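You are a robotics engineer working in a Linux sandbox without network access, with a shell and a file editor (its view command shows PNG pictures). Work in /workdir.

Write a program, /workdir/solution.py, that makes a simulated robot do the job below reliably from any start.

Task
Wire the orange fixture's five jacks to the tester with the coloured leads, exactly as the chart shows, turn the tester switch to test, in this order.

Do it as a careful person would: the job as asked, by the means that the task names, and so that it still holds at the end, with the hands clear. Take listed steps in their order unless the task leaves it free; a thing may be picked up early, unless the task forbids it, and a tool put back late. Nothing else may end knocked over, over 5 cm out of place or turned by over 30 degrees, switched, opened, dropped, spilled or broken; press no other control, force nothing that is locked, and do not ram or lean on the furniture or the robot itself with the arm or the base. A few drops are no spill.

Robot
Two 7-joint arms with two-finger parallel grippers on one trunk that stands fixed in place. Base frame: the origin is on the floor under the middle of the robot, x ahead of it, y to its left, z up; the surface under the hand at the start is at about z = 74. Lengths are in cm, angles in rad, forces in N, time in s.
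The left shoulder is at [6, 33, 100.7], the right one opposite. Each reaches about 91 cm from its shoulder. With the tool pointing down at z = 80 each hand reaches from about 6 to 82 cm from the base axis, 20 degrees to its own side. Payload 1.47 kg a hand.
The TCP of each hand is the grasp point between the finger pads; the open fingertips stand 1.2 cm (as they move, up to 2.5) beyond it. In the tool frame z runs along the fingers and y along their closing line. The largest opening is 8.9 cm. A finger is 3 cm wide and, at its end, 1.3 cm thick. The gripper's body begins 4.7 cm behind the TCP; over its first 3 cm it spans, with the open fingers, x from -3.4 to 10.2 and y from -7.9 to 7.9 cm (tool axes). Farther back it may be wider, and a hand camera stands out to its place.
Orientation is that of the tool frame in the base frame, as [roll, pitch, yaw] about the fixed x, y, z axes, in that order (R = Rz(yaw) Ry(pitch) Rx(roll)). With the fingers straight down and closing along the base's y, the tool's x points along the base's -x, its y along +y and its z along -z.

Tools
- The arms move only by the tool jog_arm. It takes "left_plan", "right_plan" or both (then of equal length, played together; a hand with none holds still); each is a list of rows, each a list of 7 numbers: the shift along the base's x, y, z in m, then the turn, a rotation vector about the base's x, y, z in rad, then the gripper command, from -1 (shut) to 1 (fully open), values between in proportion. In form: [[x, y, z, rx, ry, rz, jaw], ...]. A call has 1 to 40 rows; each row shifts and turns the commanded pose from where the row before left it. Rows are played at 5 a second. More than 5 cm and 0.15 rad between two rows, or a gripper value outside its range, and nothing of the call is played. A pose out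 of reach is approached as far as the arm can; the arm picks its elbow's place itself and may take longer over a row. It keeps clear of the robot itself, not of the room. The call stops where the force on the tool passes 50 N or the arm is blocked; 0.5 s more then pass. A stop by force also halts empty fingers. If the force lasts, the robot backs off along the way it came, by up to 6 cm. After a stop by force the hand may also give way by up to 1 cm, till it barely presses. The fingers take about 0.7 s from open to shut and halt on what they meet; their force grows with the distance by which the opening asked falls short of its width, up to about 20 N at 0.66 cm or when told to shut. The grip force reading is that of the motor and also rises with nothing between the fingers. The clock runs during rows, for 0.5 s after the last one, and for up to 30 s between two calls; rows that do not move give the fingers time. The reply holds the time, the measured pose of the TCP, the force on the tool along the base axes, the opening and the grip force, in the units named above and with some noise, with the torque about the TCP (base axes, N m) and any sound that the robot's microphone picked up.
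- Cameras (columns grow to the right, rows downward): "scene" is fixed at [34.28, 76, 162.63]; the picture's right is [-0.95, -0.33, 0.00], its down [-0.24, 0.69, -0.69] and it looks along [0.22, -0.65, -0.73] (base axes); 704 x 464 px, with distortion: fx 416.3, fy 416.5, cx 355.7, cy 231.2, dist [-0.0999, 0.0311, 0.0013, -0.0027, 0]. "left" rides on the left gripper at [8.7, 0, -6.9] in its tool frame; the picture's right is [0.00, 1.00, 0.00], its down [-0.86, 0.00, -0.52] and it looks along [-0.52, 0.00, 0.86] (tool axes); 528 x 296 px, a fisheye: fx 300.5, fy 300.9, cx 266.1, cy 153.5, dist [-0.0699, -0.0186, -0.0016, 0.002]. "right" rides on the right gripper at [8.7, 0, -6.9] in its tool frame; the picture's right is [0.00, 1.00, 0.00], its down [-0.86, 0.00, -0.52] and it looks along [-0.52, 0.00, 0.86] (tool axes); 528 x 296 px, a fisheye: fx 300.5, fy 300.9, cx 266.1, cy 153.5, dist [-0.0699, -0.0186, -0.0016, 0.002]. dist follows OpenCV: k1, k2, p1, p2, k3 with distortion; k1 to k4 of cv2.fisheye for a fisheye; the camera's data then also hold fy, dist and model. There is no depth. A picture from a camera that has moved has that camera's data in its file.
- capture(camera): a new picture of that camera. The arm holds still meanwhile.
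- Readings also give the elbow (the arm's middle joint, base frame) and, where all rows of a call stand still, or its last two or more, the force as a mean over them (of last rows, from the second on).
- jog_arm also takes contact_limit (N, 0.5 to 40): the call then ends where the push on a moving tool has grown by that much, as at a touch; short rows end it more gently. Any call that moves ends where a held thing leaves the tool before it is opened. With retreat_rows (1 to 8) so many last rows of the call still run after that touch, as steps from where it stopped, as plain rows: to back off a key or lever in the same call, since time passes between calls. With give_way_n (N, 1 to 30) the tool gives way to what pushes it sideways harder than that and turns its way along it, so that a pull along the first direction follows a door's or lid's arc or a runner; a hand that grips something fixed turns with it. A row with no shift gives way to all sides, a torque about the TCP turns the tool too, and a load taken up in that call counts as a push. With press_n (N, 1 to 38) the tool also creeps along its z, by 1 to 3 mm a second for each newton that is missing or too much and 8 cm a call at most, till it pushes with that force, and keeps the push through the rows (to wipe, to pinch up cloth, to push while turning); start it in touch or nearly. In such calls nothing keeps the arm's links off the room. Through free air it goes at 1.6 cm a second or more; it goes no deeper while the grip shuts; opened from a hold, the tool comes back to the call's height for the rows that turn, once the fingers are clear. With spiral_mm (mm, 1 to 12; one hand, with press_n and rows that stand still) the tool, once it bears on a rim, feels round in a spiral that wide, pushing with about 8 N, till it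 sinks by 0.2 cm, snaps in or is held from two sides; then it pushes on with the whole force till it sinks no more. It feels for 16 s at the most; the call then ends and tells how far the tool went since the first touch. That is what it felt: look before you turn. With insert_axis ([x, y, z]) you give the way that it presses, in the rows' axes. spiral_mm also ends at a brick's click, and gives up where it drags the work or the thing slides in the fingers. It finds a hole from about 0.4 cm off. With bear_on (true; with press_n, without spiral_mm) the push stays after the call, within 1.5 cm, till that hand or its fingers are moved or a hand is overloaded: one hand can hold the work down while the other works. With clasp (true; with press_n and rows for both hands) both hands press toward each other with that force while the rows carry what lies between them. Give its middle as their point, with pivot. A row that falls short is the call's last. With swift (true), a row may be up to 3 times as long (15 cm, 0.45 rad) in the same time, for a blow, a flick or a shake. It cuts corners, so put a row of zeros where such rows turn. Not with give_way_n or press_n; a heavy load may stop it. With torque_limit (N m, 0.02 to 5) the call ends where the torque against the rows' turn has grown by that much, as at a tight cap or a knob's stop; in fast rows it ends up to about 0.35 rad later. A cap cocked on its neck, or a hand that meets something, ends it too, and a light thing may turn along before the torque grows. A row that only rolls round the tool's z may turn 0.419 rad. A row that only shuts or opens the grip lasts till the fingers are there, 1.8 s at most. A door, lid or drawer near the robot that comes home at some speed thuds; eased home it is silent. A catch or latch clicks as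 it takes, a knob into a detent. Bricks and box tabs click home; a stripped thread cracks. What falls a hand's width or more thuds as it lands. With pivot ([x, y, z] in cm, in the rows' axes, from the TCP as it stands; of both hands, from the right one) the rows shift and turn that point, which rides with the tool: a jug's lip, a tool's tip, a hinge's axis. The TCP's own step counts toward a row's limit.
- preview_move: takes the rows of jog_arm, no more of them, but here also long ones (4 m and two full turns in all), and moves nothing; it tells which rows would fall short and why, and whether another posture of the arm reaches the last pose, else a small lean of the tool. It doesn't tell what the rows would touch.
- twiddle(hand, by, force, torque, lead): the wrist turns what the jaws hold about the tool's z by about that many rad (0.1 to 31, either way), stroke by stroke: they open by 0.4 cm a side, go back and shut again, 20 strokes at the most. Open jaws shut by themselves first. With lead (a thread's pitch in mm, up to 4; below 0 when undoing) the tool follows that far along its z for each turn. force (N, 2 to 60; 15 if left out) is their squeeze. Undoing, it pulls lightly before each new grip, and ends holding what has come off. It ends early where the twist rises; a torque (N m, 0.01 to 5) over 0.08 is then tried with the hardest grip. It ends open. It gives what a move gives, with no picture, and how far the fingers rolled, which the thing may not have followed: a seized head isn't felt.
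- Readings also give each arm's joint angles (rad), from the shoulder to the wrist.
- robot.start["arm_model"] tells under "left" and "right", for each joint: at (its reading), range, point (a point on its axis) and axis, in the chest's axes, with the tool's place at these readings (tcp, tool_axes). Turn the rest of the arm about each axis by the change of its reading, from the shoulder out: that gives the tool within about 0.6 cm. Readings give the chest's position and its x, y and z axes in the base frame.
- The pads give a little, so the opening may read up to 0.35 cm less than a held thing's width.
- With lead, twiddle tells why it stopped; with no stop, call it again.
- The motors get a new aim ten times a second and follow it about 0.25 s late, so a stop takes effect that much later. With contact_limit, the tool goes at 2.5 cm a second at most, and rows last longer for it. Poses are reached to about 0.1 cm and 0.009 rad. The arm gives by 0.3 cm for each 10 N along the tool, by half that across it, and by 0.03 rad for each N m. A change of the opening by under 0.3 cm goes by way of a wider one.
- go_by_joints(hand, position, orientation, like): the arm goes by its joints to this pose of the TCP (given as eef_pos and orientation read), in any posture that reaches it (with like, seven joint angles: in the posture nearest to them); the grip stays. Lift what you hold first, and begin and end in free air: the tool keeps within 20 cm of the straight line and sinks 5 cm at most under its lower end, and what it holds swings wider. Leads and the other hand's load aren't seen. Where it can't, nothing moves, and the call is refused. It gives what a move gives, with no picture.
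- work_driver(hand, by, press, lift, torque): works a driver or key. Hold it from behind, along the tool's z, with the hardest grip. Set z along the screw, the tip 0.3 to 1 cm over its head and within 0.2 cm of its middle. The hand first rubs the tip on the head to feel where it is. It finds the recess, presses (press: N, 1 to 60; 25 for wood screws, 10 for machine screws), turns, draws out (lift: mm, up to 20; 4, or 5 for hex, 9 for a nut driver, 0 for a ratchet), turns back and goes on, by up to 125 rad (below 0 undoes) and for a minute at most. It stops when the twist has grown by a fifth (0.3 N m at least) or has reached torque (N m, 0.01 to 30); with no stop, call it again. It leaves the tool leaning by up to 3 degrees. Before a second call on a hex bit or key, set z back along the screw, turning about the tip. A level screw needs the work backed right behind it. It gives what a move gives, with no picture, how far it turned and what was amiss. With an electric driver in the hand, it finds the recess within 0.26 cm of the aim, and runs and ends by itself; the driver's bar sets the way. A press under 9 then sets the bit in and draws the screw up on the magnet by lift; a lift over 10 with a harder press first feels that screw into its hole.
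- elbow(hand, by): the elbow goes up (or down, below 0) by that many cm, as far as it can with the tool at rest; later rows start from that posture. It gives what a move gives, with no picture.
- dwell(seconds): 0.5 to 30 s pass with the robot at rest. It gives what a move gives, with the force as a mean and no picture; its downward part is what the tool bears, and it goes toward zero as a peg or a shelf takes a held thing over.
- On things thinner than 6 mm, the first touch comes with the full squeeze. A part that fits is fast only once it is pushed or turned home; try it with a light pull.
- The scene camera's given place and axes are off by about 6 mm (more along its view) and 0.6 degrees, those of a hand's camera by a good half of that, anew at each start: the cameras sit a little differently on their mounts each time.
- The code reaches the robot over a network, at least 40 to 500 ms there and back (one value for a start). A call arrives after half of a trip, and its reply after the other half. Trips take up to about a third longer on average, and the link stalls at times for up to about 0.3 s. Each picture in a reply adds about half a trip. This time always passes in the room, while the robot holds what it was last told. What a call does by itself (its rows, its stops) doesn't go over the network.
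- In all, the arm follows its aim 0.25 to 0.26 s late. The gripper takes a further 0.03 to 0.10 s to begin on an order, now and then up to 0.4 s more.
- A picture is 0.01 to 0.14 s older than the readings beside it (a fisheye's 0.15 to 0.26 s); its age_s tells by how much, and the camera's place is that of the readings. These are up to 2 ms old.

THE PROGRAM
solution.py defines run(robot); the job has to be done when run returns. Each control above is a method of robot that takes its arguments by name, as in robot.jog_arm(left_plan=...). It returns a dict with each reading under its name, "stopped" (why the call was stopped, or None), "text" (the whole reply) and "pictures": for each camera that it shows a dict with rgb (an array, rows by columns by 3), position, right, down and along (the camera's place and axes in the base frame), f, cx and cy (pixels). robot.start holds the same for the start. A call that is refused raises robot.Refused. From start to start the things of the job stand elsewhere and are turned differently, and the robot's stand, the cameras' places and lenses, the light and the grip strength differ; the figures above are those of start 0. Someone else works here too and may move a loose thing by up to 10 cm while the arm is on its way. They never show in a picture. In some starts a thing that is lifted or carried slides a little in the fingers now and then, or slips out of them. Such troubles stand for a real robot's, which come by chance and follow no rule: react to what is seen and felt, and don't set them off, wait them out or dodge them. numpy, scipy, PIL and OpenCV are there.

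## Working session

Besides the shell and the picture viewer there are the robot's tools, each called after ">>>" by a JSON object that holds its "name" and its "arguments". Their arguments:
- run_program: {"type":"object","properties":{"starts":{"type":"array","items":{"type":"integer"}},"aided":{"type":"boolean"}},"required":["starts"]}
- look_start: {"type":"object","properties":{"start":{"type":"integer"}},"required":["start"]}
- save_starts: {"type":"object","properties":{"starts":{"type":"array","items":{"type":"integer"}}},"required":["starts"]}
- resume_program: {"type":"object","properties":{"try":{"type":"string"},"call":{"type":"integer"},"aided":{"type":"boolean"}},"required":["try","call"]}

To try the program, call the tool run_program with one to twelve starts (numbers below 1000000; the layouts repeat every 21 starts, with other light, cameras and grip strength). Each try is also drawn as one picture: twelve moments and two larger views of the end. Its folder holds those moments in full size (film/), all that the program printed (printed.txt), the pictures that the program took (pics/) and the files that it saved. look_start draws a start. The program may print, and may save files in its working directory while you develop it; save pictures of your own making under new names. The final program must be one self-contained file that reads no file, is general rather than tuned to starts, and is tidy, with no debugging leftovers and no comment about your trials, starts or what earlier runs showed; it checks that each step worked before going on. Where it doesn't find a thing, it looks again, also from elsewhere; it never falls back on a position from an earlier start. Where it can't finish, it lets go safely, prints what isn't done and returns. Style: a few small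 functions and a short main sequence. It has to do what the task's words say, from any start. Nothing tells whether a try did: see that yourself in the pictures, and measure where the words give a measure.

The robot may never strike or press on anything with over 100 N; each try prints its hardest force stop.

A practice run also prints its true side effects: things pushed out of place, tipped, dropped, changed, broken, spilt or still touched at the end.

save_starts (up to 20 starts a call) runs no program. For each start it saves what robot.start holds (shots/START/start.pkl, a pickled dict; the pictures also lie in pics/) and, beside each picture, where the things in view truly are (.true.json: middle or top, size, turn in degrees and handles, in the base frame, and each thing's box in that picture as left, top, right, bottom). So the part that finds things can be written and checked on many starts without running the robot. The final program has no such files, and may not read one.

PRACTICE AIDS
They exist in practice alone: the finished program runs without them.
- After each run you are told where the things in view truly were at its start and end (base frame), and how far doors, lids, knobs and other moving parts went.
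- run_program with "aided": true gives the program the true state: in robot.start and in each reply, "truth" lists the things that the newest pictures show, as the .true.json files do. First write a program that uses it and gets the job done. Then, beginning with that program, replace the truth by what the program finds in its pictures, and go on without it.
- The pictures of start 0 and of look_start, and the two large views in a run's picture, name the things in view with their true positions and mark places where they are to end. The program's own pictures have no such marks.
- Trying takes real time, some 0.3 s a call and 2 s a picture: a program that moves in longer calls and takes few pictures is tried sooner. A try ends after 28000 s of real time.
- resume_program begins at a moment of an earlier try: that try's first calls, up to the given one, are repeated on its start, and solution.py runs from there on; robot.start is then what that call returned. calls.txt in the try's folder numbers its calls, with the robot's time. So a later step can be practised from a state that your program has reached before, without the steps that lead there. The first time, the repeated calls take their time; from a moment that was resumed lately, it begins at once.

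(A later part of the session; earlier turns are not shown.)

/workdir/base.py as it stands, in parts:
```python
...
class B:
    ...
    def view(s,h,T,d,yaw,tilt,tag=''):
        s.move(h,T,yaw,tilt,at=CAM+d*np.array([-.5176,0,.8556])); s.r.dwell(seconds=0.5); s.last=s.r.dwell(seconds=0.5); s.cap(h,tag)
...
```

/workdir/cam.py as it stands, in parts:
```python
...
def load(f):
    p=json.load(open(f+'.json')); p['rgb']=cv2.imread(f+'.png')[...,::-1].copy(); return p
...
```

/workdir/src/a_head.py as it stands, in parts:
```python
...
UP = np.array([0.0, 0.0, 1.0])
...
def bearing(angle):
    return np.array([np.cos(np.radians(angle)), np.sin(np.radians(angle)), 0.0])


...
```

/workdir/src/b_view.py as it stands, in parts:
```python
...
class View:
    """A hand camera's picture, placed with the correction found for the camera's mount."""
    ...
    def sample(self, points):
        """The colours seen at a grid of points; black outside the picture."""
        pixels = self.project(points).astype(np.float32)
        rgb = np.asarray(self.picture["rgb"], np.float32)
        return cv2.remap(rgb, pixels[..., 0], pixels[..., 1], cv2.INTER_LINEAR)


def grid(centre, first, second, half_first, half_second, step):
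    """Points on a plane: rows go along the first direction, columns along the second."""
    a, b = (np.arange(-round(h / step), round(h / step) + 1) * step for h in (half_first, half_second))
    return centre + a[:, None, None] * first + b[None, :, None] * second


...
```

```bash
cd /workdir && ls && cat src/a_head.py src/b_view.py dev.py
```

```text
ba.py
base.py
cam.py
dev.py
e1.py
e2.py
e3.py
e4.py
e5.py
e6.py
e7.py
e8.py
kin.py
mont.py
pics
runs
shots
solution.py
src
start0
v
"""Wire the fixture to the tester as the chart shows, then turn the tester's switch to TEST.

Lengths are in cm and angles in degrees. A hand's attitude is a yaw (the bearing of its camera
side) and a tilt (how far the fingers lean from straight down toward that side).
"""
import cv2
import numpy as np
from scipy.optimize import least_squares, linear_sum_assignment
from scipy.spatial.transform import Rotation

UP = np.array([0.0, 0.0, 1.0])
BENCH = 74.0
CAMERA = np.array([8.68, 0.0, -6.95])   # the hand camera, in the tool frame
HEEL = np.array([-1.5, 0.0, 2.52])      # the fingertips' edge away from the camera
TIPS = np.array([0.0, 0.0, 2.52])       # the middle of the fingertips
FULL_OPENING = 8.88


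class Trouble(Exception):
    """A step did not work."""


def bearing(angle):
    return np.array([np.cos(np.radians(angle)), np.sin(np.radians(angle)), 0.0])


def angle_of(vector):
    return np.degrees(np.arctan2(vector[1], vector[0]))


def wrap(angle, around=0.0):
    return around + (angle - around + 180) % 360 - 180


def attitude(yaw, tilt):
    return Rotation.from_euler("xyz", [180, -tilt, yaw], degrees=True).as_matrix()


# ---------------------------------------------------------------- cameras and arms

class View:
    """A hand camera's picture, placed with the correction found for the camera's mount."""

    def __init__(self, picture, mount=np.zeros(6)):
        self.picture = picture
        given = np.array([picture["right"], picture["down"], picture["along"]], float)
        self.position = np.array(picture["position"], float) + mount[:3] @ given
        self.axes = Rotation.from_rotvec(mount[3:]).as_matrix().T @ given

    def project(self, points):
        p = self.picture
        x, y, z = np.moveaxis((points - self.position) @ self.axes.T, -1, 0)
        radius = np.maximum(np.hypot(x, y), 1e-9)
        theta = np.minimum(np.arctan2(radius, z), 1.4)
        scale = theta * np.polyval([*p["dist"][::-1], 1.0], theta ** 2) / radius
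        return np.stack([p["cx"] + p["f"] * x * scale, p["cy"] + p["fy"] * y * scale], -1)

    def sample(self, points):
        """The colours seen at a grid of points; black outside the picture."""
        pixels = self.project(points).astype(np.float32)
        rgb = np.asarray(self.picture["rgb"], np.float32)
        return cv2.remap(rgb, pixels[..., 0], pixels[..., 1], cv2.INTER_LINEAR)


def grid(centre, first, second, half_first, half_second, step):
    """Points on a plane: rows go along the first direction, columns along the second."""
    a, b = (np.arange(-round(h / step), round(h / step) + 1) * step for h in (half_first, half_second))
    return centre + a[:, None, None] * first + b[None, :, None] * second


class Hand:
    """One arm with its gripper and camera. Its yaw counts whole turns, as the wrist does."""

    def __init__(self, robot, name, yaw):
        self.robot, self.name, self.yaw = robot, name, yaw
        self.opening = FULL_OPENING
        self.mount = np.zeros(6)
        self.offset = np.zeros(3)   # from the arm's readings to the place that its camera reports
        self.note(robot.start)

    def note(self, reply):
        self.reply = reply
        roll, pitch, yaw = self.reading("orientation")
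        self.turn = Rotation.from_euler("xyz", [roll, pitch, yaw]).as_matrix()
        self.yaw, self.tilt = wrap(np.degrees(yaw), self.yaw), -np.degrees(pitch)
        return reply

    def reading(self, what):
        return np.array(self.reply[f"{self.name}_{what}"])

    def where(self, point=np.zeros(3)):
        """Where a point of the tool frame is now."""
        return self.reading("eef_pos") + self.offset + self.turn @ point

    def jog(self, steps, **options):
        jaw = float(np.clip(2 * self.opening / FULL_OPENING - 1, -1, 1))
        rows = [[float(v) for v in step] + [jaw] for step in steps]
        return self.note(self.robot.jog_arm(**{f"{self.name}_plan": rows}, **options))

    def move(self, goal, yaw=None, tilt=None, point=np.zeros(3), pace=3.5, **options):
        """Take a point of the tool straight to the goal; tells whether the way was free."""
        start, angles = self.where(point), np.array([self.yaw, self.tilt])
        change = np.array([self.yaw if yaw is None else yaw, self.tilt if tilt is None else tilt]) - angles
        way = np.linalg.norm(goal - start) + np.radians(np.hypot(*change)) * np.linalg.norm(point)
        count = int(np.ceil(max(way / pace, np.hypot(*change) / 7, 1)))
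        steps, place, turn = [], self.where(), self.turn
        for part in np.arange(1, count + 1) / count:
            next_turn = attitude(*(angles + part * change))
            next_place = start + part * (goal - start) - next_turn @ point
            steps.append([*(next_place - place) / 100, *Rotation.from_matrix(next_turn @ turn.T).as_rotvec()])
            place, turn = next_place, next_turn
        for first in range(0, count, 20):
            if self.jog(steps[first:first + 20], **options)["stopped"]:
                return False
        return True

    def grip(self, opening):
        self.opening = opening
        self.jog([[0] * 6] * 2)

    def look(self):
        picture = self.robot.capture(camera=self.name)["pictures"][self.name]
        self.offset += 0.5 * (np.array(picture["position"]) - self.where(CAMERA))
        return View(picture, self.mount)

    def look_from(self, place, yaw, tilt):
        self.move(place, yaw, tilt, CAMERA)
        self.note(self.robot.dwell(seconds=0.5))
        return self.look()




# ---- development only
import pickle
np.set_printoptions(precision=2, suppress=True, linewidth=170)
LOG=[]
DBG=open('dbg.txt','w',buffering=1)
def dbg(*a): print(*a,file=DBG)
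_note=Hand.note
def note(s,r):
    _note(s,r); h=s.name
    dbg('   .',h[0],r['time'],s.reading('eef_pos'),'y%.0f t%.0f'%(s.yaw,s.tilt),'F',s.reading('wrist_force'),'w',r[h+'_width'],'q',s.reading('joint angles'),(r['stopped'] or '')[:90]); return r
Hand.note=note
def keep(tag,h,v,**k):
    LOG.append(dict(tag=tag,hand=h.name,picture=v.picture,mount=h.mount.copy(),pos=h.where(),turn=h.turn,truth=h.reply.get('truth'),**k))
def dump(): pickle.dump(LOG,open('log.pkl','wb'))
```

```bash
cd /workdir && cat e8.py && cat ba.py && cat kin.py && cat mont.py && ls runs runs/012_start6 runs/012_start6/pics
```

```text
def run(robot):
    L=Hand(robot,'left',-180); R=Hand(robot,'right',180)
    T={(t['name'],tuple(t['centre'])):t for t in robot.start['truth']} if isinstance(robot.start['truth'],list) else None
    K=np.array([t['pivot'] for t in T.values() if 'switch' in t['name']][0])
    C=np.array([K[0]-5.2,K[1],77.8]); J=np.array([K[0]-5.5,K[1]+28,78.3])
    keep('find',R,R.look_from(np.array([36,-15,112.]),180,-8))
    keep('find',L,L.look_from(np.array([36,22,112.]),-180,-8))
    keep('chart',L,L.look_from(J+[-26,0,34],-180,-38))
    R.move(np.array([40,-32,103.]),180,0)
    for d,y,t in (((-15,0,20),-180,-10),((-6,-7,27),-90,15),((-1,0,20),0,20),((-6,-2,27),90,35),((-8,5,15),150,0)):
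        keep('J',L,L.look_from(J+d,y,t))
    L.opening=2.2
    keep('survey',L,L.look_from(J+[-14,14,32],90,31))
    plugs=[t for t in T.values() if 'plug' in t['name']]
    for t in sorted(plugs,key=lambda t:-t['centre'][1])[:5][::2]:
        L.move(np.array(t['centre'])+[0,-1,7],90,45,HEEL); keep('close',L,L.look(),plug=t)
    L.move(np.array([42,38,103.]),90,20)
    for d,y,t in (((-17,0,14),180,-20),((-12,8,20),140,0),((-14,0,23),90,30),((-13,0,23),-90,30),((-12,-6,20),-90,10)):
        keep('T',R,R.look_from(C+d,y,t))
    R.opening=2.2
    keep('survey',R,R.look_from(C+[-14,-8,32],-90,31))
    for t in sorted(plugs,key=lambda t:t['centre'][1])[:5][::2]:
        if t['centre'][0]<C[0]-6:
            R.move(np.array(t['centre'])+[0,2,7],-90,25,HEEL); keep('close',R,R.look(),plug=t)
    keep('survey0',R,R.look_from(C+[-14,0,32],0,25))
    LOG.append(dict(tag='truth',things=list(T.values())))
    dump()
import pickle,sys,numpy as np,cv2
from cam import *
from scipy.spatial.transform import Rotation as Rot
from scipy.optimize import least_squares
np.set_printoptions(precision=3,suppress=True,linewidth=160)
def spot(p,X,u,v,kind,span=1.6,res=0.02):
    n=int(2*span/res)+1; u=np.array(u,float); v=np.array(v,float)
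    g=plane(p,X-span*u-span*v,u,v,n,n,res).astype(np.float32).mean(2)
    R=0.5 if kind=='J' else 1.15
    m=int(R/res); yy,xx=np.mgrid[-m:m+1,-m:m+1]*res; r=np.hypot(xx,yy)
    if kind=='J':
        t=np.clip((r-0.12)/0.14,0,1).astype(np.float32); mask=(r<0.46)
    else:
        t=np.clip((r-0.8)/0.14,0,1).astype(np.float32); mask=(r<1.12)&(r>0.5)
    k=np.where(mask,t-t[mask].mean(),0).astype(np.float32)
    if kind=='J':
        a=(r<0.16); k=-a.astype(np.float32)/a.sum()
        ring=[]
        for i in range(8):
            b=np.hypot(xx-0.36*np.cos(i*np.pi/4),yy-0.36*np.sin(i*np.pi/4))<0.1
            ring.append(cv2.filter2D(g,-1,b.astype(np.float32)/b.sum()))
        s0=cv2.filter2D(g,-1,k); s=np.min(ring,0)+s0
        s[:m]=s[-m:]=-1e9; s[:,:m]=s[:,-m:]=-1e9
        i,j=np.unravel_index(s.argmax(),s.shape); w=5
        s2=(np.mean(ring,0)+s0)[i-w:i+w+1,j-w:j+w+1]; a,b=np.unravel_index(s2.argmax(),s2.shape); i+=a-w; j+=b-w
    else:
        s=cv2.filter2D(g,-1,k/np.abs(k).sum()*2); s[:m]=s[-m:]=-1e9; s[:,:m]=s[:,-m:]=-1e9
        i,j=np.unravel_index(s.argmax(),s.shape)
    return X+(j*res-span)*u+(i*res-span)*v,s[i,j]
def run(run,hand,tag,X0,u,v):
    L=[l for l in pickle.load(open(run+'/log.pkl','rb')) if l[0]==tag and l[1]==hand]
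    V=[]
    for _,_,p,r in L:
        P=np.array(r[hand+'_eef_pos']); R=Rot.from_euler('xyz',r[hand+'_orientation']).as_matrix()
        V.append((p,P,R))
    print('mount',np.array([np.r_[R.T@(p['position']-P),R.T@p['along'],R.T@p['right']] for p,P,R in V])[:4])
    X=np.array(X0,float)
    def fix(p,x):
        A=axes(p); q=dict(p); q['position']=p['position']+x[:3]@A; q['right'],q['down'],q['along']=Rot.from_rotvec(x[3:6]).as_matrix().T@A; return q
    x=np.r_[np.zeros(6),X.ravel()]
    for it in range(3):
        obs=[]
        for i,(p,P,R) in enumerate(V):
            q=fix(p,x)
            for j in range(5):
                Y,s=spot(q,x[6:].reshape(5,3)[j],u,v,tag,span=(2.0 if it==0 else 1.4) if tag=='T' else (1.6 if it==0 else 0.8))
                if s>12: obs.append((i,j,proj(q,Y)))
        def res(x):
            Q=[fix(p,x) for p,_,_ in V]; X=x[6:].reshape(5,3)
            return np.r_[np.concatenate([proj(Q[i],X[j])-uv for i,j,uv in obs])/0.3,x[:3]/0.3,x[3:6]/0.006]
        o=least_squares(res,x,loss='soft_l1'); x=o.x
    r=o.fun[:-6].reshape(-1,2)*0.3
    print(run,hand,'n',len(obs),'rms',np.sqrt((r**2).mean()),'med',np.median(np.abs(r)),'x',x[:3],np.degrees(x[3:6]))
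    print('sd',np.sqrt(np.diag(np.linalg.inv(o.jac.T@o.jac)))[:9])
    for i in range(len(V)):
        k=[n for n,ob in enumerate(obs) if ob[0]==i]; print('  ',i,len(k),r[k].mean(0),r[k].std(0))
    print(x[6:].reshape(5,3))
if __name__=='__main__':
    run('runs/004_start0','left','J',[[67.5,21+4.4*(2-i),76.9] for i in range(5)],[1,0,0],[0,1,0])
    run('runs/004_start0','right','T',[[67.5,-7+4.3*(2-i),77.9] for i in range(5)],[0,1,0],[0,0,1])
    run('runs/004_start8','right','T',[[67.5,-7+4.3*(2-i),77.9] for i in range(5)],[0,1,0],[0,0,1])
import numpy as np, pickle
from scipy.spatial.transform import Rotation as Rot
S=pickle.load(open('/workdir/shots/0/start.pkl','rb'))
CH=np.array([0,0,100.7])
def fk(h,q,full=False):
    m=S['arm_model'][h]; R=np.eye(3); t=np.zeros(3); ax=[]; pt=[]
    for i in range(7):
        a=np.array(m['axis'][i]); a/=np.linalg.norm(a); p=np.array(m['point'][i])+CH
        ax.append(R@a); pt.append(R@p+t)
        Ri=Rot.from_rotvec(a*(q[i]-m['at'][i])).as_matrix()
        t=t+R@(p-Ri@p); R=R@Ri
    P=R@(np.array(m['tcp'])+CH)+t; O=R@np.array(m['tool_axes']).T
    return (P,O,np.array(ax),np.array(pt)) if full else (P,O)
def ik(h,P,O,q0,it=200):
    m=S['arm_model'][h]; lo,hi=np.array(m['range']).T; q=np.array(q0,float)
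    for _ in range(it):
        p,o,ax,pt=fk(h,q,True)
        e=np.r_[(P-p)/30,Rot.from_matrix(O@o.T).as_rotvec()]
        if np.linalg.norm(e)<1e-4: return q
        J=np.vstack([np.cross(ax,p-pt).T/30,ax.T])
        dq=J.T@np.linalg.solve(J@J.T+1e-3*np.eye(6),e)
        dq*=min(1,0.3/np.abs(dq).max())
        q=np.clip(q+dq,lo+0.03,hi-0.03)
    return None
def tool(z,x):
    z=np.array(z,float); z/=np.linalg.norm(z); x=np.array(x,float); x-=z*(x@z); x/=np.linalg.norm(x)
    return np.c_[x,np.cross(z,x),z]
if __name__=='__main__':
    np.set_printoptions(precision=2,suppress=True,linewidth=150)
    for h in ('left','right'):
        print(h,fk(h,np.zeros(7),True))
    rng=np.random.default_rng(0)
    def sols(name,h,P,O):
        print(name,h,P)
        out=[]
        for k in range(40):
            q0=np.array([rng.uniform(-1.5,1.5),rng.uniform(-.5,1),rng.uniform(-1.5,1.5),rng.uniform(.5,2.5),rng.uniform(-3,3),rng.uniform(-1.5,2.5),rng.uniform(-3,3)])
            q=ik(h,np.array(P,float),O,q0)
            if q is not None: out.append(q)
        out.sort(key=lambda q:abs(q[2]))
        for q in out[:6]: print('   ',q,fk(h,q,True)[3][3])
    s=.707
    sols('pickL','left',[52,35,76],tool([0,s,-s],[0,s,s]))
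    sols('fix','left',[68,19,80],tool([s,0,-s],[-s,0,-s]))
    sols('pickR','right',[52,-15,76],tool([0,-s,-s],[0,-s,s]))
    sols('tester','right',[64,-7,79],tool([s,0,-s],[s,0,s]))
import sys,cv2,numpy as np
# mont.py out scale cols files...
out,sc,cols=sys.argv[1],float(sys.argv[2]),int(sys.argv[3])
ims=[]
for f in sys.argv[4:]:
    im=cv2.imread(f); im=cv2.resize(im,(int(528*sc),int(296*sc)),interpolation=cv2.INTER_CUBIC if sc>1 else cv2.INTER_AREA)
    cv2.putText(im,f.split('/')[-1][:-4],(4,14),0,0.5,(0,255,255),1); ims.append(im)
while len(ims)%cols: ims.append(np.zeros_like(ims[0]))
cv2.imwrite(out,np.vstack([np.hstack(ims[i:i+cols]) for i in range(0,len(ims),cols)]))
runs:
003_start0
004_start0
004_start8
005_start0
006_start0
007_start0
008_start1
009_start2
010_start2
011_start4
012_start12
012_start14
012_start16
012_start17
012_start18
012_start6
012_start7
012_start9

runs/012_start6:
calls.txt
dbg.txt
film
film.png
log.pkl
pics
printed.txt
solution.py

runs/012_start6/pics:
000_left.json
000_left.png
000_right.json
000_right.png
000_scene.json
000_scene.png
003_right.json
003_right.png
007_left.json
007_left.png
010_left.json
010_left.png
015_left.json
015_left.png
019_left.json
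019_left.png
022_left.json
022_left.png
026_left.json
026_left.png
029_left.json
029_left.png
033_left.json
033_left.png
035_left.json
035_left.png
037_left.json
037_left.png
040_left.json
040_left.png
045_right.json
045_right.png
048_right.json
048_right.png
052_right.json
052_right.png
057_right.json
057_right.png
061_right.json
061_right.png
064_right.json
064_right.png
066_right.json
066_right.png
069_right.json
069_right.png
071_right.json
071_right.png
075_right.json
075_right.png
```

```bash
cd /workdir && python3 mont.py v/m1.png 0.75 4 $(ls runs/012_start6/pics/0[0-9][0-9]_{left,right}.png | sort | tail -n +3) && cat shots/0/pics/000_left.true.json | head -c 2500
```

```text
{"time_s": 0.0, "things": [{"name": "red test lead", "centre": [59.2, 15.1, 74.4], "corners": [[53.0, -7.4, 74.6], [53.0, -7.4, 74.6], [61.8, 38.3, 74.6], [61.8, 38.3, 74.6]], "top_z": 74.7, "box": [158, 132, 385, 174]}, {"name": "red plug", "centre": [61.8, 40.7, 74.6], "size": [1.2, 1.2, 5.2], "yaw": 0.0, "tilt": 90, "foot_top_z": [73.9, 75.3], "box": [385, 169, 405, 175]}, {"name": "red plug", "centre": [52.1, -9.7, 74.6], "size": [1.2, 1.2, 5.2], "yaw": 158.0, "tilt": 90, "foot_top_z": [73.9, 75.3], "box": [135, 123, 159, 134]}, {"name": "yellow test lead", "centre": [45.5, 14.7, 74.3], "corners": [[44.4, 38.1, 74.6], [46.7, -8.7, 74.6], [46.7, -8.7, 74.6], [44.4, 38.1, 74.6]], "top_z": 74.6, "box": [147, 87, 401, 107]}, {"name": "yellow plug", "centre": [44.3, 40.5, 74.6], "size": [1.2, 1.2, 5.2], "yaw": -178.0, "tilt": 90, "foot_top_z": [73.9, 75.3], "box": [399, 89, 423, 98]}, {"name": "yellow plug", "centre": [46.6, -11.1, 74.6], "size": [1.2, 1.2, 5.2], "yaw": -5.0, "tilt": 90, "foot_top_z": [73.9, 75.4], "box": [123, 97, 148, 107]}, {"name": "green test lead", "centre": [59.7, 7.4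, 74.2], "corners": [[60.5, 30.7, 74.6], [61.4, -15.8, 74.6], [61.4, -15.8, 74.6], [60.5, 30.7, 74.6]], "top_z": 74.6, "box": [130, 154, 352, 170]}, {"name": "green plug", "centre": [60.6, 33.1, 74.6], "size": [1.2, 1.2, 5.2], "yaw": -1.0, "tilt": 90, "foot_top_z": [73.9, 75.3], "box": [352, 164, 376, 170]}, {"name": "green plug", "centre": [61.4, -18.2, 74.6], "size": [1.2, 1.2, 5.2], "yaw": -179.0, "tilt": 90, "foot_top_z": [73.9, 75.3], "box": [112, 165, 131, 170]}, {"name": "blue test lead", "centre": [46.3, 4.8, 74.2], "corners": [[43.2, -17.8, 74.6], [43.2, -17.8, 74.6], [48.6, 27.9, 74.6], [48.6, 27.9, 74.6]], "top_z": 74.6, "box": [103, 76, 346, 117]}, {"name": "blue plug", "centre": [49.0, 30.2, 74.6], "size": [1.2, 1.2, 5.2], "yaw": -10.0, "tilt": 90, "foot_top_z": [74.0, 75.3], "box": [346, 109, 371, 119]}, {"name": "blue plug", "centre": [43.6, -20.1, 74.6], "size": [1.2, 1.2, 5.2], "yaw": -171.0, "tilt": 90, "foot_top_z": [74.0, 75.3], "box": [86, 86, 105, 96]}, {"name": "white test lead", "centre": [55.4, 3.8, 74.2], "corners": [[55.6, 27.3, 74.6], [55.3, -19.7, 74.6], [55.3, -19.7, 74.6], [55.6, 27.3, 74.6]], "top_z": 74.6, "box": [109, 138, 338, 147]}, {"name": "white plug", "centre": [55.6, 29.7, 74.6], "size": [1.2, 1.2, 5.2], "yaw": -1.0, "tilt": 90, "foot_top_z": [74.0, 75.2], "box": [338, 142, 363, 148]}, {"name": "white plug", "centre": [55.3, -22.1
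```

View /workdir/v/m1.png

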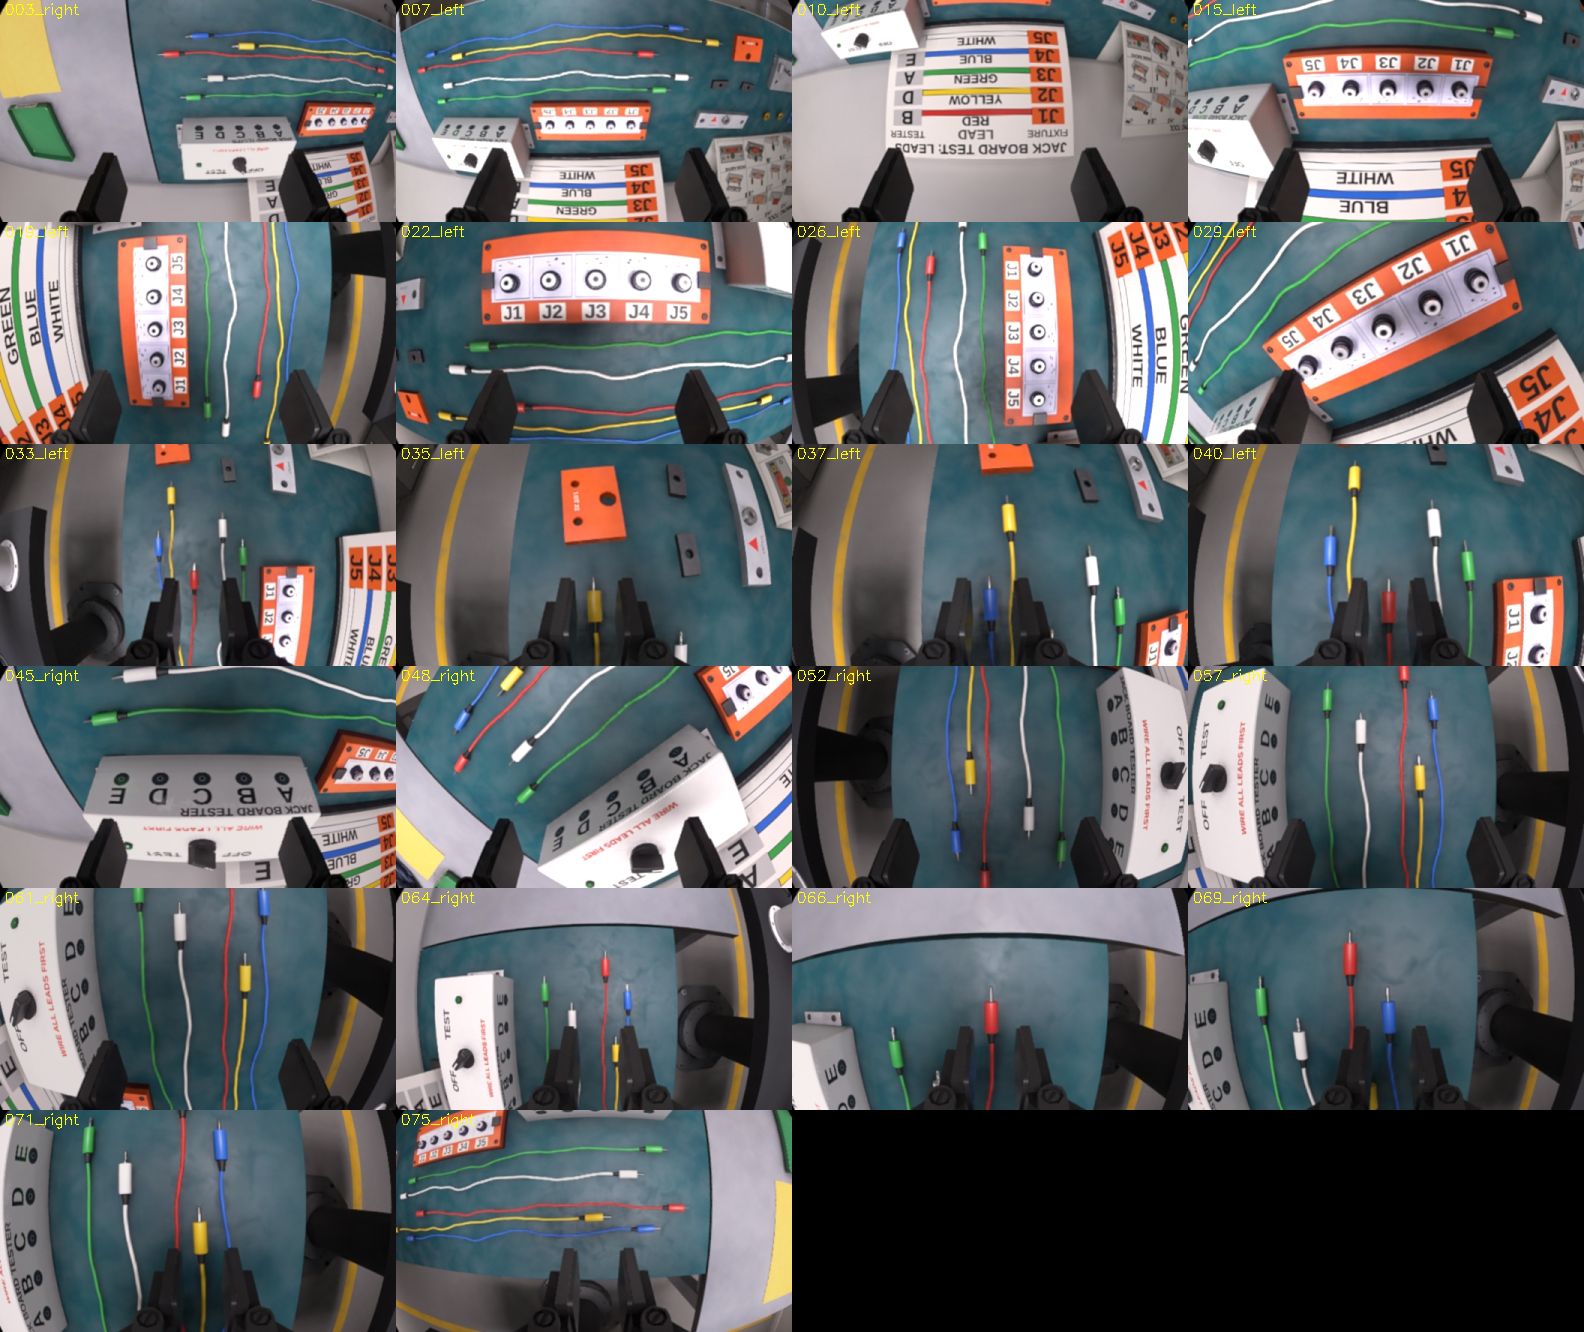

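```bash
cd /workdir && cat > lab.py <<'EOF'
import glob,pickle,numpy as np,cv2
np.set_printoptions(precision=2,suppress=True,linewidth=170)
for f in sorted(glob.glob('/workdir/src/*.py')): exec(open(f).read())
RUNS=['runs/011_start4']+['runs/012_start%d'%i for i in (6,7,9,12,14,16,17,18)]
def log(run): return pickle.load(open(run+'/log.pkl','rb'))
def views(run,tag,hand=None,mount=np.zeros(6)): return [View(l['picture'],mount) for l in log(run) if l['tag']==tag and (hand is None or l['hand']==hand)]
def save(name,ims,cols=1,scale=1):
    ims=[np.clip(np.asarray(i,float),0,255).astype(np.uint8) for i in ims]
    ims=[cv2.cvtColor(i,cv2.COLOR_GRAY2RGB) if i.ndim==2 else i for i in ims]
    H=max(i.shape[0] for i in ims); W=max(i.shape[1] for i in ims)
    ims=[np.pad(i,((0,H-i.shape[0]+2),(0,W-i.shape[1]+2),(0,0))) for i in ims]
    while len(ims)%cols: ims.append(np.zeros_like(ims[0]))
    im=np.vstack([np.hstack(ims[i:i+cols]) for i in range(0,len(ims),cols)])
    cv2.imwrite('/workdir/v/'+name+'.png',cv2.resize(im,None,fx=scale,fy=scale,interpolation=cv2.INTER_CUBIC if scale>1 else cv2.INTER_AREA)[...,::-1])
X,Y=np.eye(3)[:2]
EOF
cat > t1.py <<'EOF'
from lab import *
ims=[]
for r in RUNS:
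    L=views(r,'find','left')[0]; R=views(r,'find','right')[0]
    ims.append(L.sample(grid(np.array([62,20,76.]),-X,-Y,20,30,0.15)))
    ims.append(R.sample(grid(np.array([70,-7,82.5]),-X,-Y,20,30,0.15)))
save('a',ims,4)
for t in log(RUNS[1])[-1]['things']:
    if 'plug' not in t['name'] and 'lead' not in t['name']: print(t)
EOF
python3 t1.py
```

```text
{'name': 'tester switch', 'centre': [72.8, -7.0, 83.7], 'handles': [[72.8, -7.0, 84.3]], 'moves': 'turns', 'axis': [0.0, 0.0, -1.0], 'pivot': [72.8, -7.0, 82.5], 'now': 0.0, 'shut_open': [0.0, 90.0]}
```

View /workdir/v/a.png

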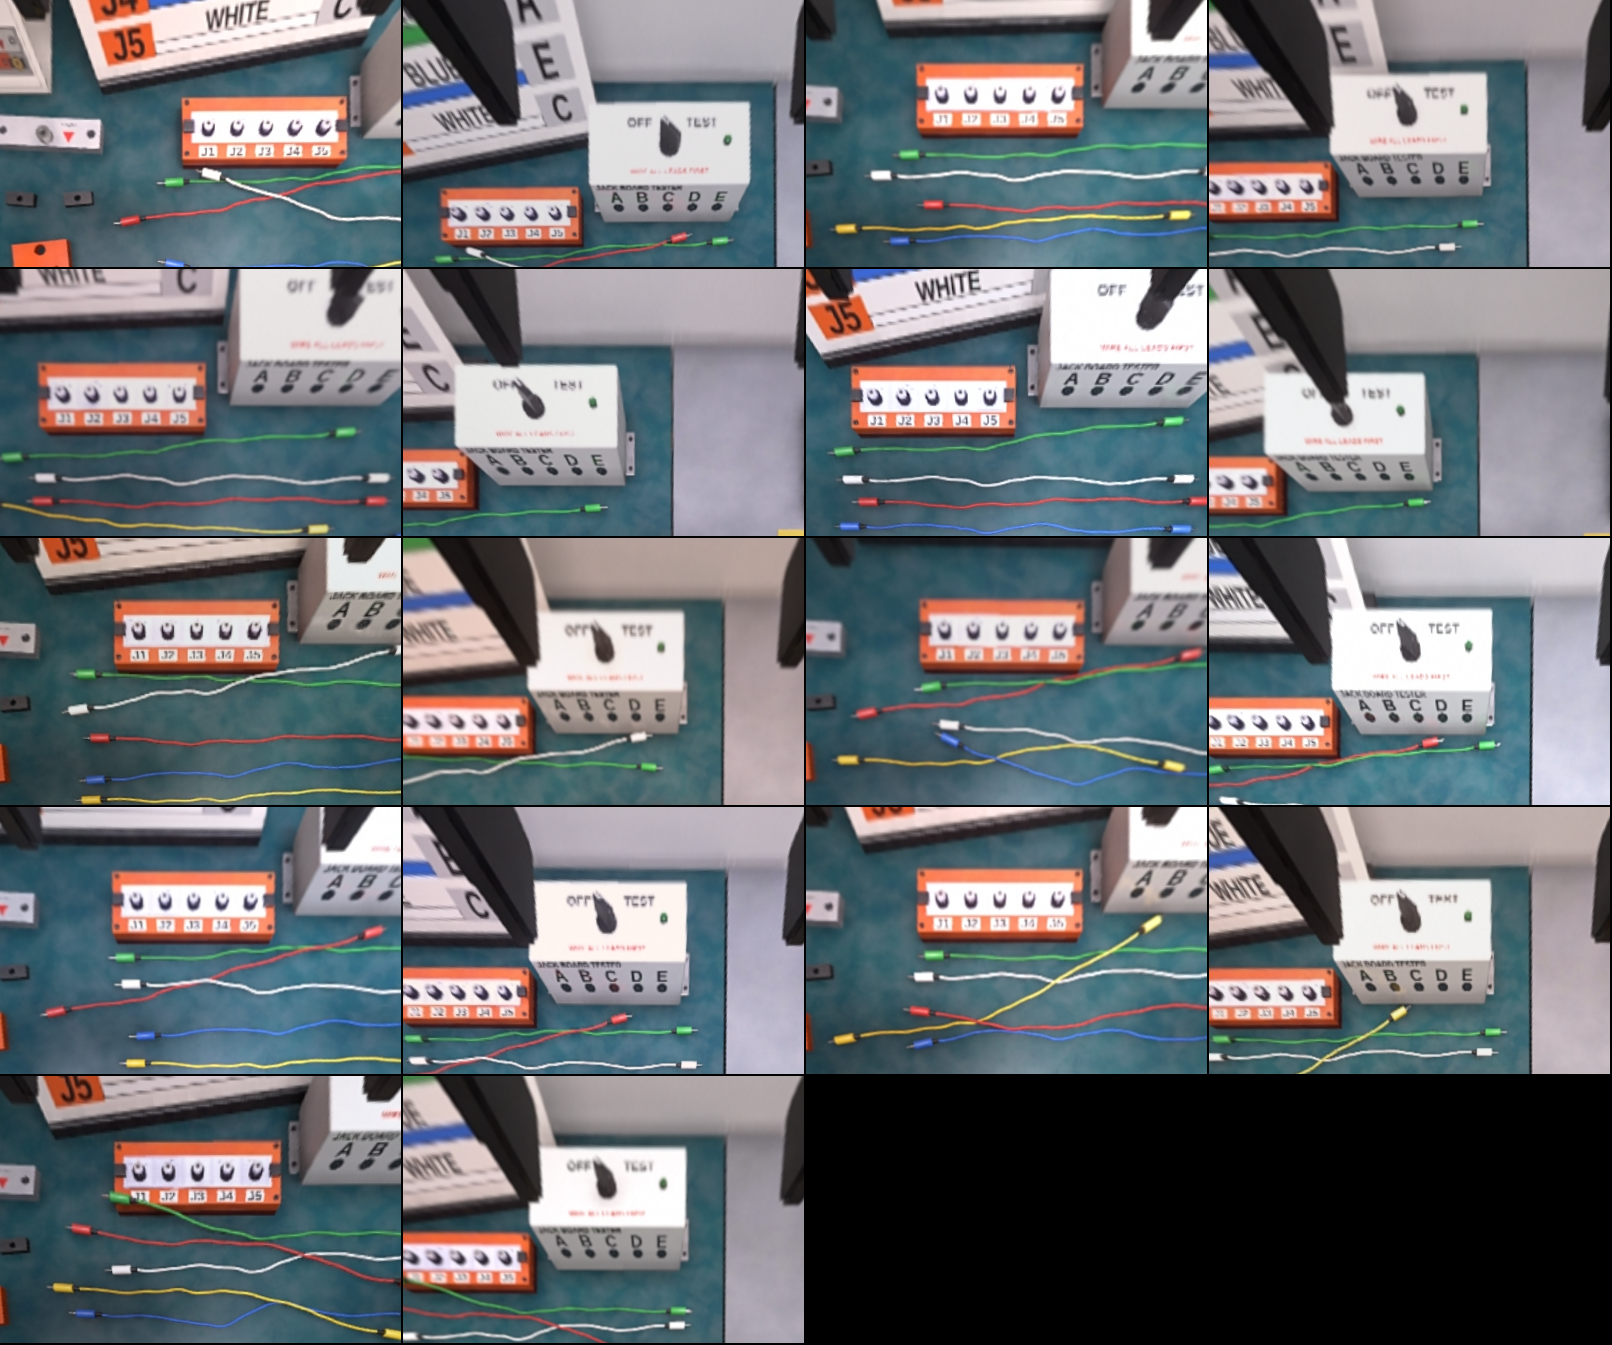

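```bash
cd /workdir && cat > t2.py <<'EOF'
from lab import *
import time
def blur(image, sigma): return cv2.GaussianBlur(image, (0, 0), sigma)
def shifted(image, rows, columns):
    return cv2.warpAffine(image, np.float32([[1, 0, -columns], [0, 1, -rows]]), image.shape[1::-1])
def is_orange(rgb):
    hue, saturation, value = cv2.split(cv2.cvtColor(rgb.astype(np.float32), cv2.COLOR_RGB2HSV))
    return (hue > 7) & (hue < 34) & (saturation > 0.5) & (value > 70)
def find_row(view, height, orange):
    step=0.2
    points = grid(np.array([62,view.position[1],height]), X, Y, 24, 40, step)
    rgb=view.sample(points)
    grey=np.log(rgb.max(-1)+15)
    spot=blur(grey,1.1/step)-blur(grey,0.45/step)
    rim=blur(is_orange(rgb).astype(np.float32),1.5/step)
    best=[]
    for yaw in range(-40,41,2):
        along=bearing(yaw+90)[:2]*4.22/step
        s=np.min([shifted(spot,*(k*along)) for k in range(-2,3)],0)-np.max([shifted(spot,*((k+.5)*along)) for k in range(-2,2)],0)
        o=np.mean([shifted(rim,*(k*along+3.5/step*bearing(yaw)[:2])) for k in range(-2,3)],0)
        s=s*((o>0.15)==orange)
        i=np.unravel_index(s.argmax(),s.shape)
        m=s.copy(); m[max(i[0]-6,0):i[0]+7,max(i[1]-6,0):i[1]+7]=0
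        best.append((s[i],points[i],yaw,m.max()))
    b=max(best,key=lambda b:b[0]); return b[:3],max(x[3] for x in best)
for r in RUNS:
    K=[t['pivot'] for t in log(r)[-1]['things'] if 'switch' in t['name']][0]
    for h in ('left','right'):
        v=views(r,'find',h)[0]; t=time.time()
        for z,o in ((77.3,True),(77.8,False)):
            (s,p,y),s2=find_row(v,z,o); print(r[5:],h,o,'%.2f %.2f'%(s,s2),p-K,y,end=' | ')
        print('%.1f'%(time.time()-t))
EOF
python3 t2.py
```

```text
011_start4 left True 0.48 0.29 [-6.6  27.74 -5.2 ] 0 | 011_start4 left False 0.22 0.09 [-5.6   8.94 -4.7 ] 0 | 0.9
011_start4 right True 0.50 0.27 [-6.6  28.06 -5.2 ] 0 | 011_start4 right False 0.51 0.25 [-5.2   0.06 -4.7 ] 0 | 0.9
012_start6 left True 0.50 0.27 [-6.8 28.  -5.2] 0 | 012_start6 left False 0.42 0.21 [-5.6 -0.2 -4.7] 0 | 0.9
012_start6 right True 0.27 0.10 [-7.2  22.92 -5.2 ] 0 | 012_start6 right False 0.52 0.37 [-5.6   0.12 -4.7 ] 0 | 1.0
012_start7 left True 0.44 0.22 [-6.2  28.43 -5.2 ] 0 | 012_start7 left False 0.41 0.25 [-5.    0.63 -4.7 ] 0 | 0.9
012_start7 right True 0.02 0.01 [-13.4   16.48  -5.2 ] 40 | 012_start7 right False 0.48 0.47 [-4.2   0.28 -4.7 ] 0 | 0.9
012_start9 left True 0.48 0.22 [-6.6  27.75 -5.2 ] 0 | 012_start9 left False 0.42 0.27 [-5.4   0.15 -4.7 ] 0 | 1.0
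012_start9 right True 0.04 0.01 [-7.6   8.55 -5.2 ] 28 | 012_start9 right False 0.45 0.45 [-5.4  -0.25 -4.7 ] 0 | 0.9
012_start12 left True 0.59 0.28 [-6.6  27.66 -5.2 ] 0 | 012_start12 left False 0.53 0.27 [-5.4  -0.34 -4.7 ] 0 | 1.0
012_start12 right True 0.21 0.09 [-6.8  22.41 -5.2 ] -2 | 012_start12 right False 0.52 0.41 [-5.2  -0.39 -4.7 ] 0 | 1.0
012_start14 left True 0.45 0.22 [-6.4  27.84 -5.2 ] 0 | 012_start14 left False 0.35 0.20 [-5.6   0.24 -4.7 ] 0 | 1.0
012_start14 right True 0.23 0.10 [-6.8  22.74 -5.2 ] -2 | 012_start14 right False 0.54 0.36 [-5.4  -0.26 -4.7 ] 0 | 0.9
012_start16 left True 0.43 0.22 [-6.8  28.09 -5.2 ] 0 | 012_start16 left False 0.44 0.29 [-5.8   0.89 -4.7 ] 0 | 0.9
012_start16 right True 0.27 0.11 [-7.  22.2 -5.2] -2 | 012_start16 right False 0.53 0.36 [-5.6 -0.6 -4.7] 0 | 0.9
012_start17 left True 0.48 0.27 [-6.6  28.06 -5.2 ] 0 | 012_start17 left False 0.47 0.25 [-5.2   0.06 -4.7 ] 0 | 1.0
012_start17 right True 0.25 0.10 [-7.2  22.45 -5.2 ] -2 | 012_start17 right False 0.42 0.39 [-5.4  -0.15 -4.7 ] 0 | 1.1
012_start18 left True 0.67 0.31 [-7.   27.58 -5.2 ] 0 | 012_start18 left False 0.49 0.28 [-5.6  -0.82 -4.7 ] 0 | 0.9
012_start18 right True 0.28 0.11 [-6.2 22.1 -5.2] -2 | 012_start18 right False 0.53 0.38 [-5.  -0.5 -4.7] 0 | 0.9
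```

```bash
cd /workdir && cat > t3.py <<'EOF'
from lab import *
ims=[]
for r in RUNS[1:9:2]:
    K=np.array([t['pivot'] for t in log(r)[-1]['things'] if 'switch' in t['name']][0])
    for v in views(r,'T'):
        ims.append(v.sample(grid(K+[-5.25,0,-4.7],-UP,-Y,1.8,11,0.03))*1.5)
save('a',ims,2)
EOF
python3 t3.py
```

```text
(no output)
```

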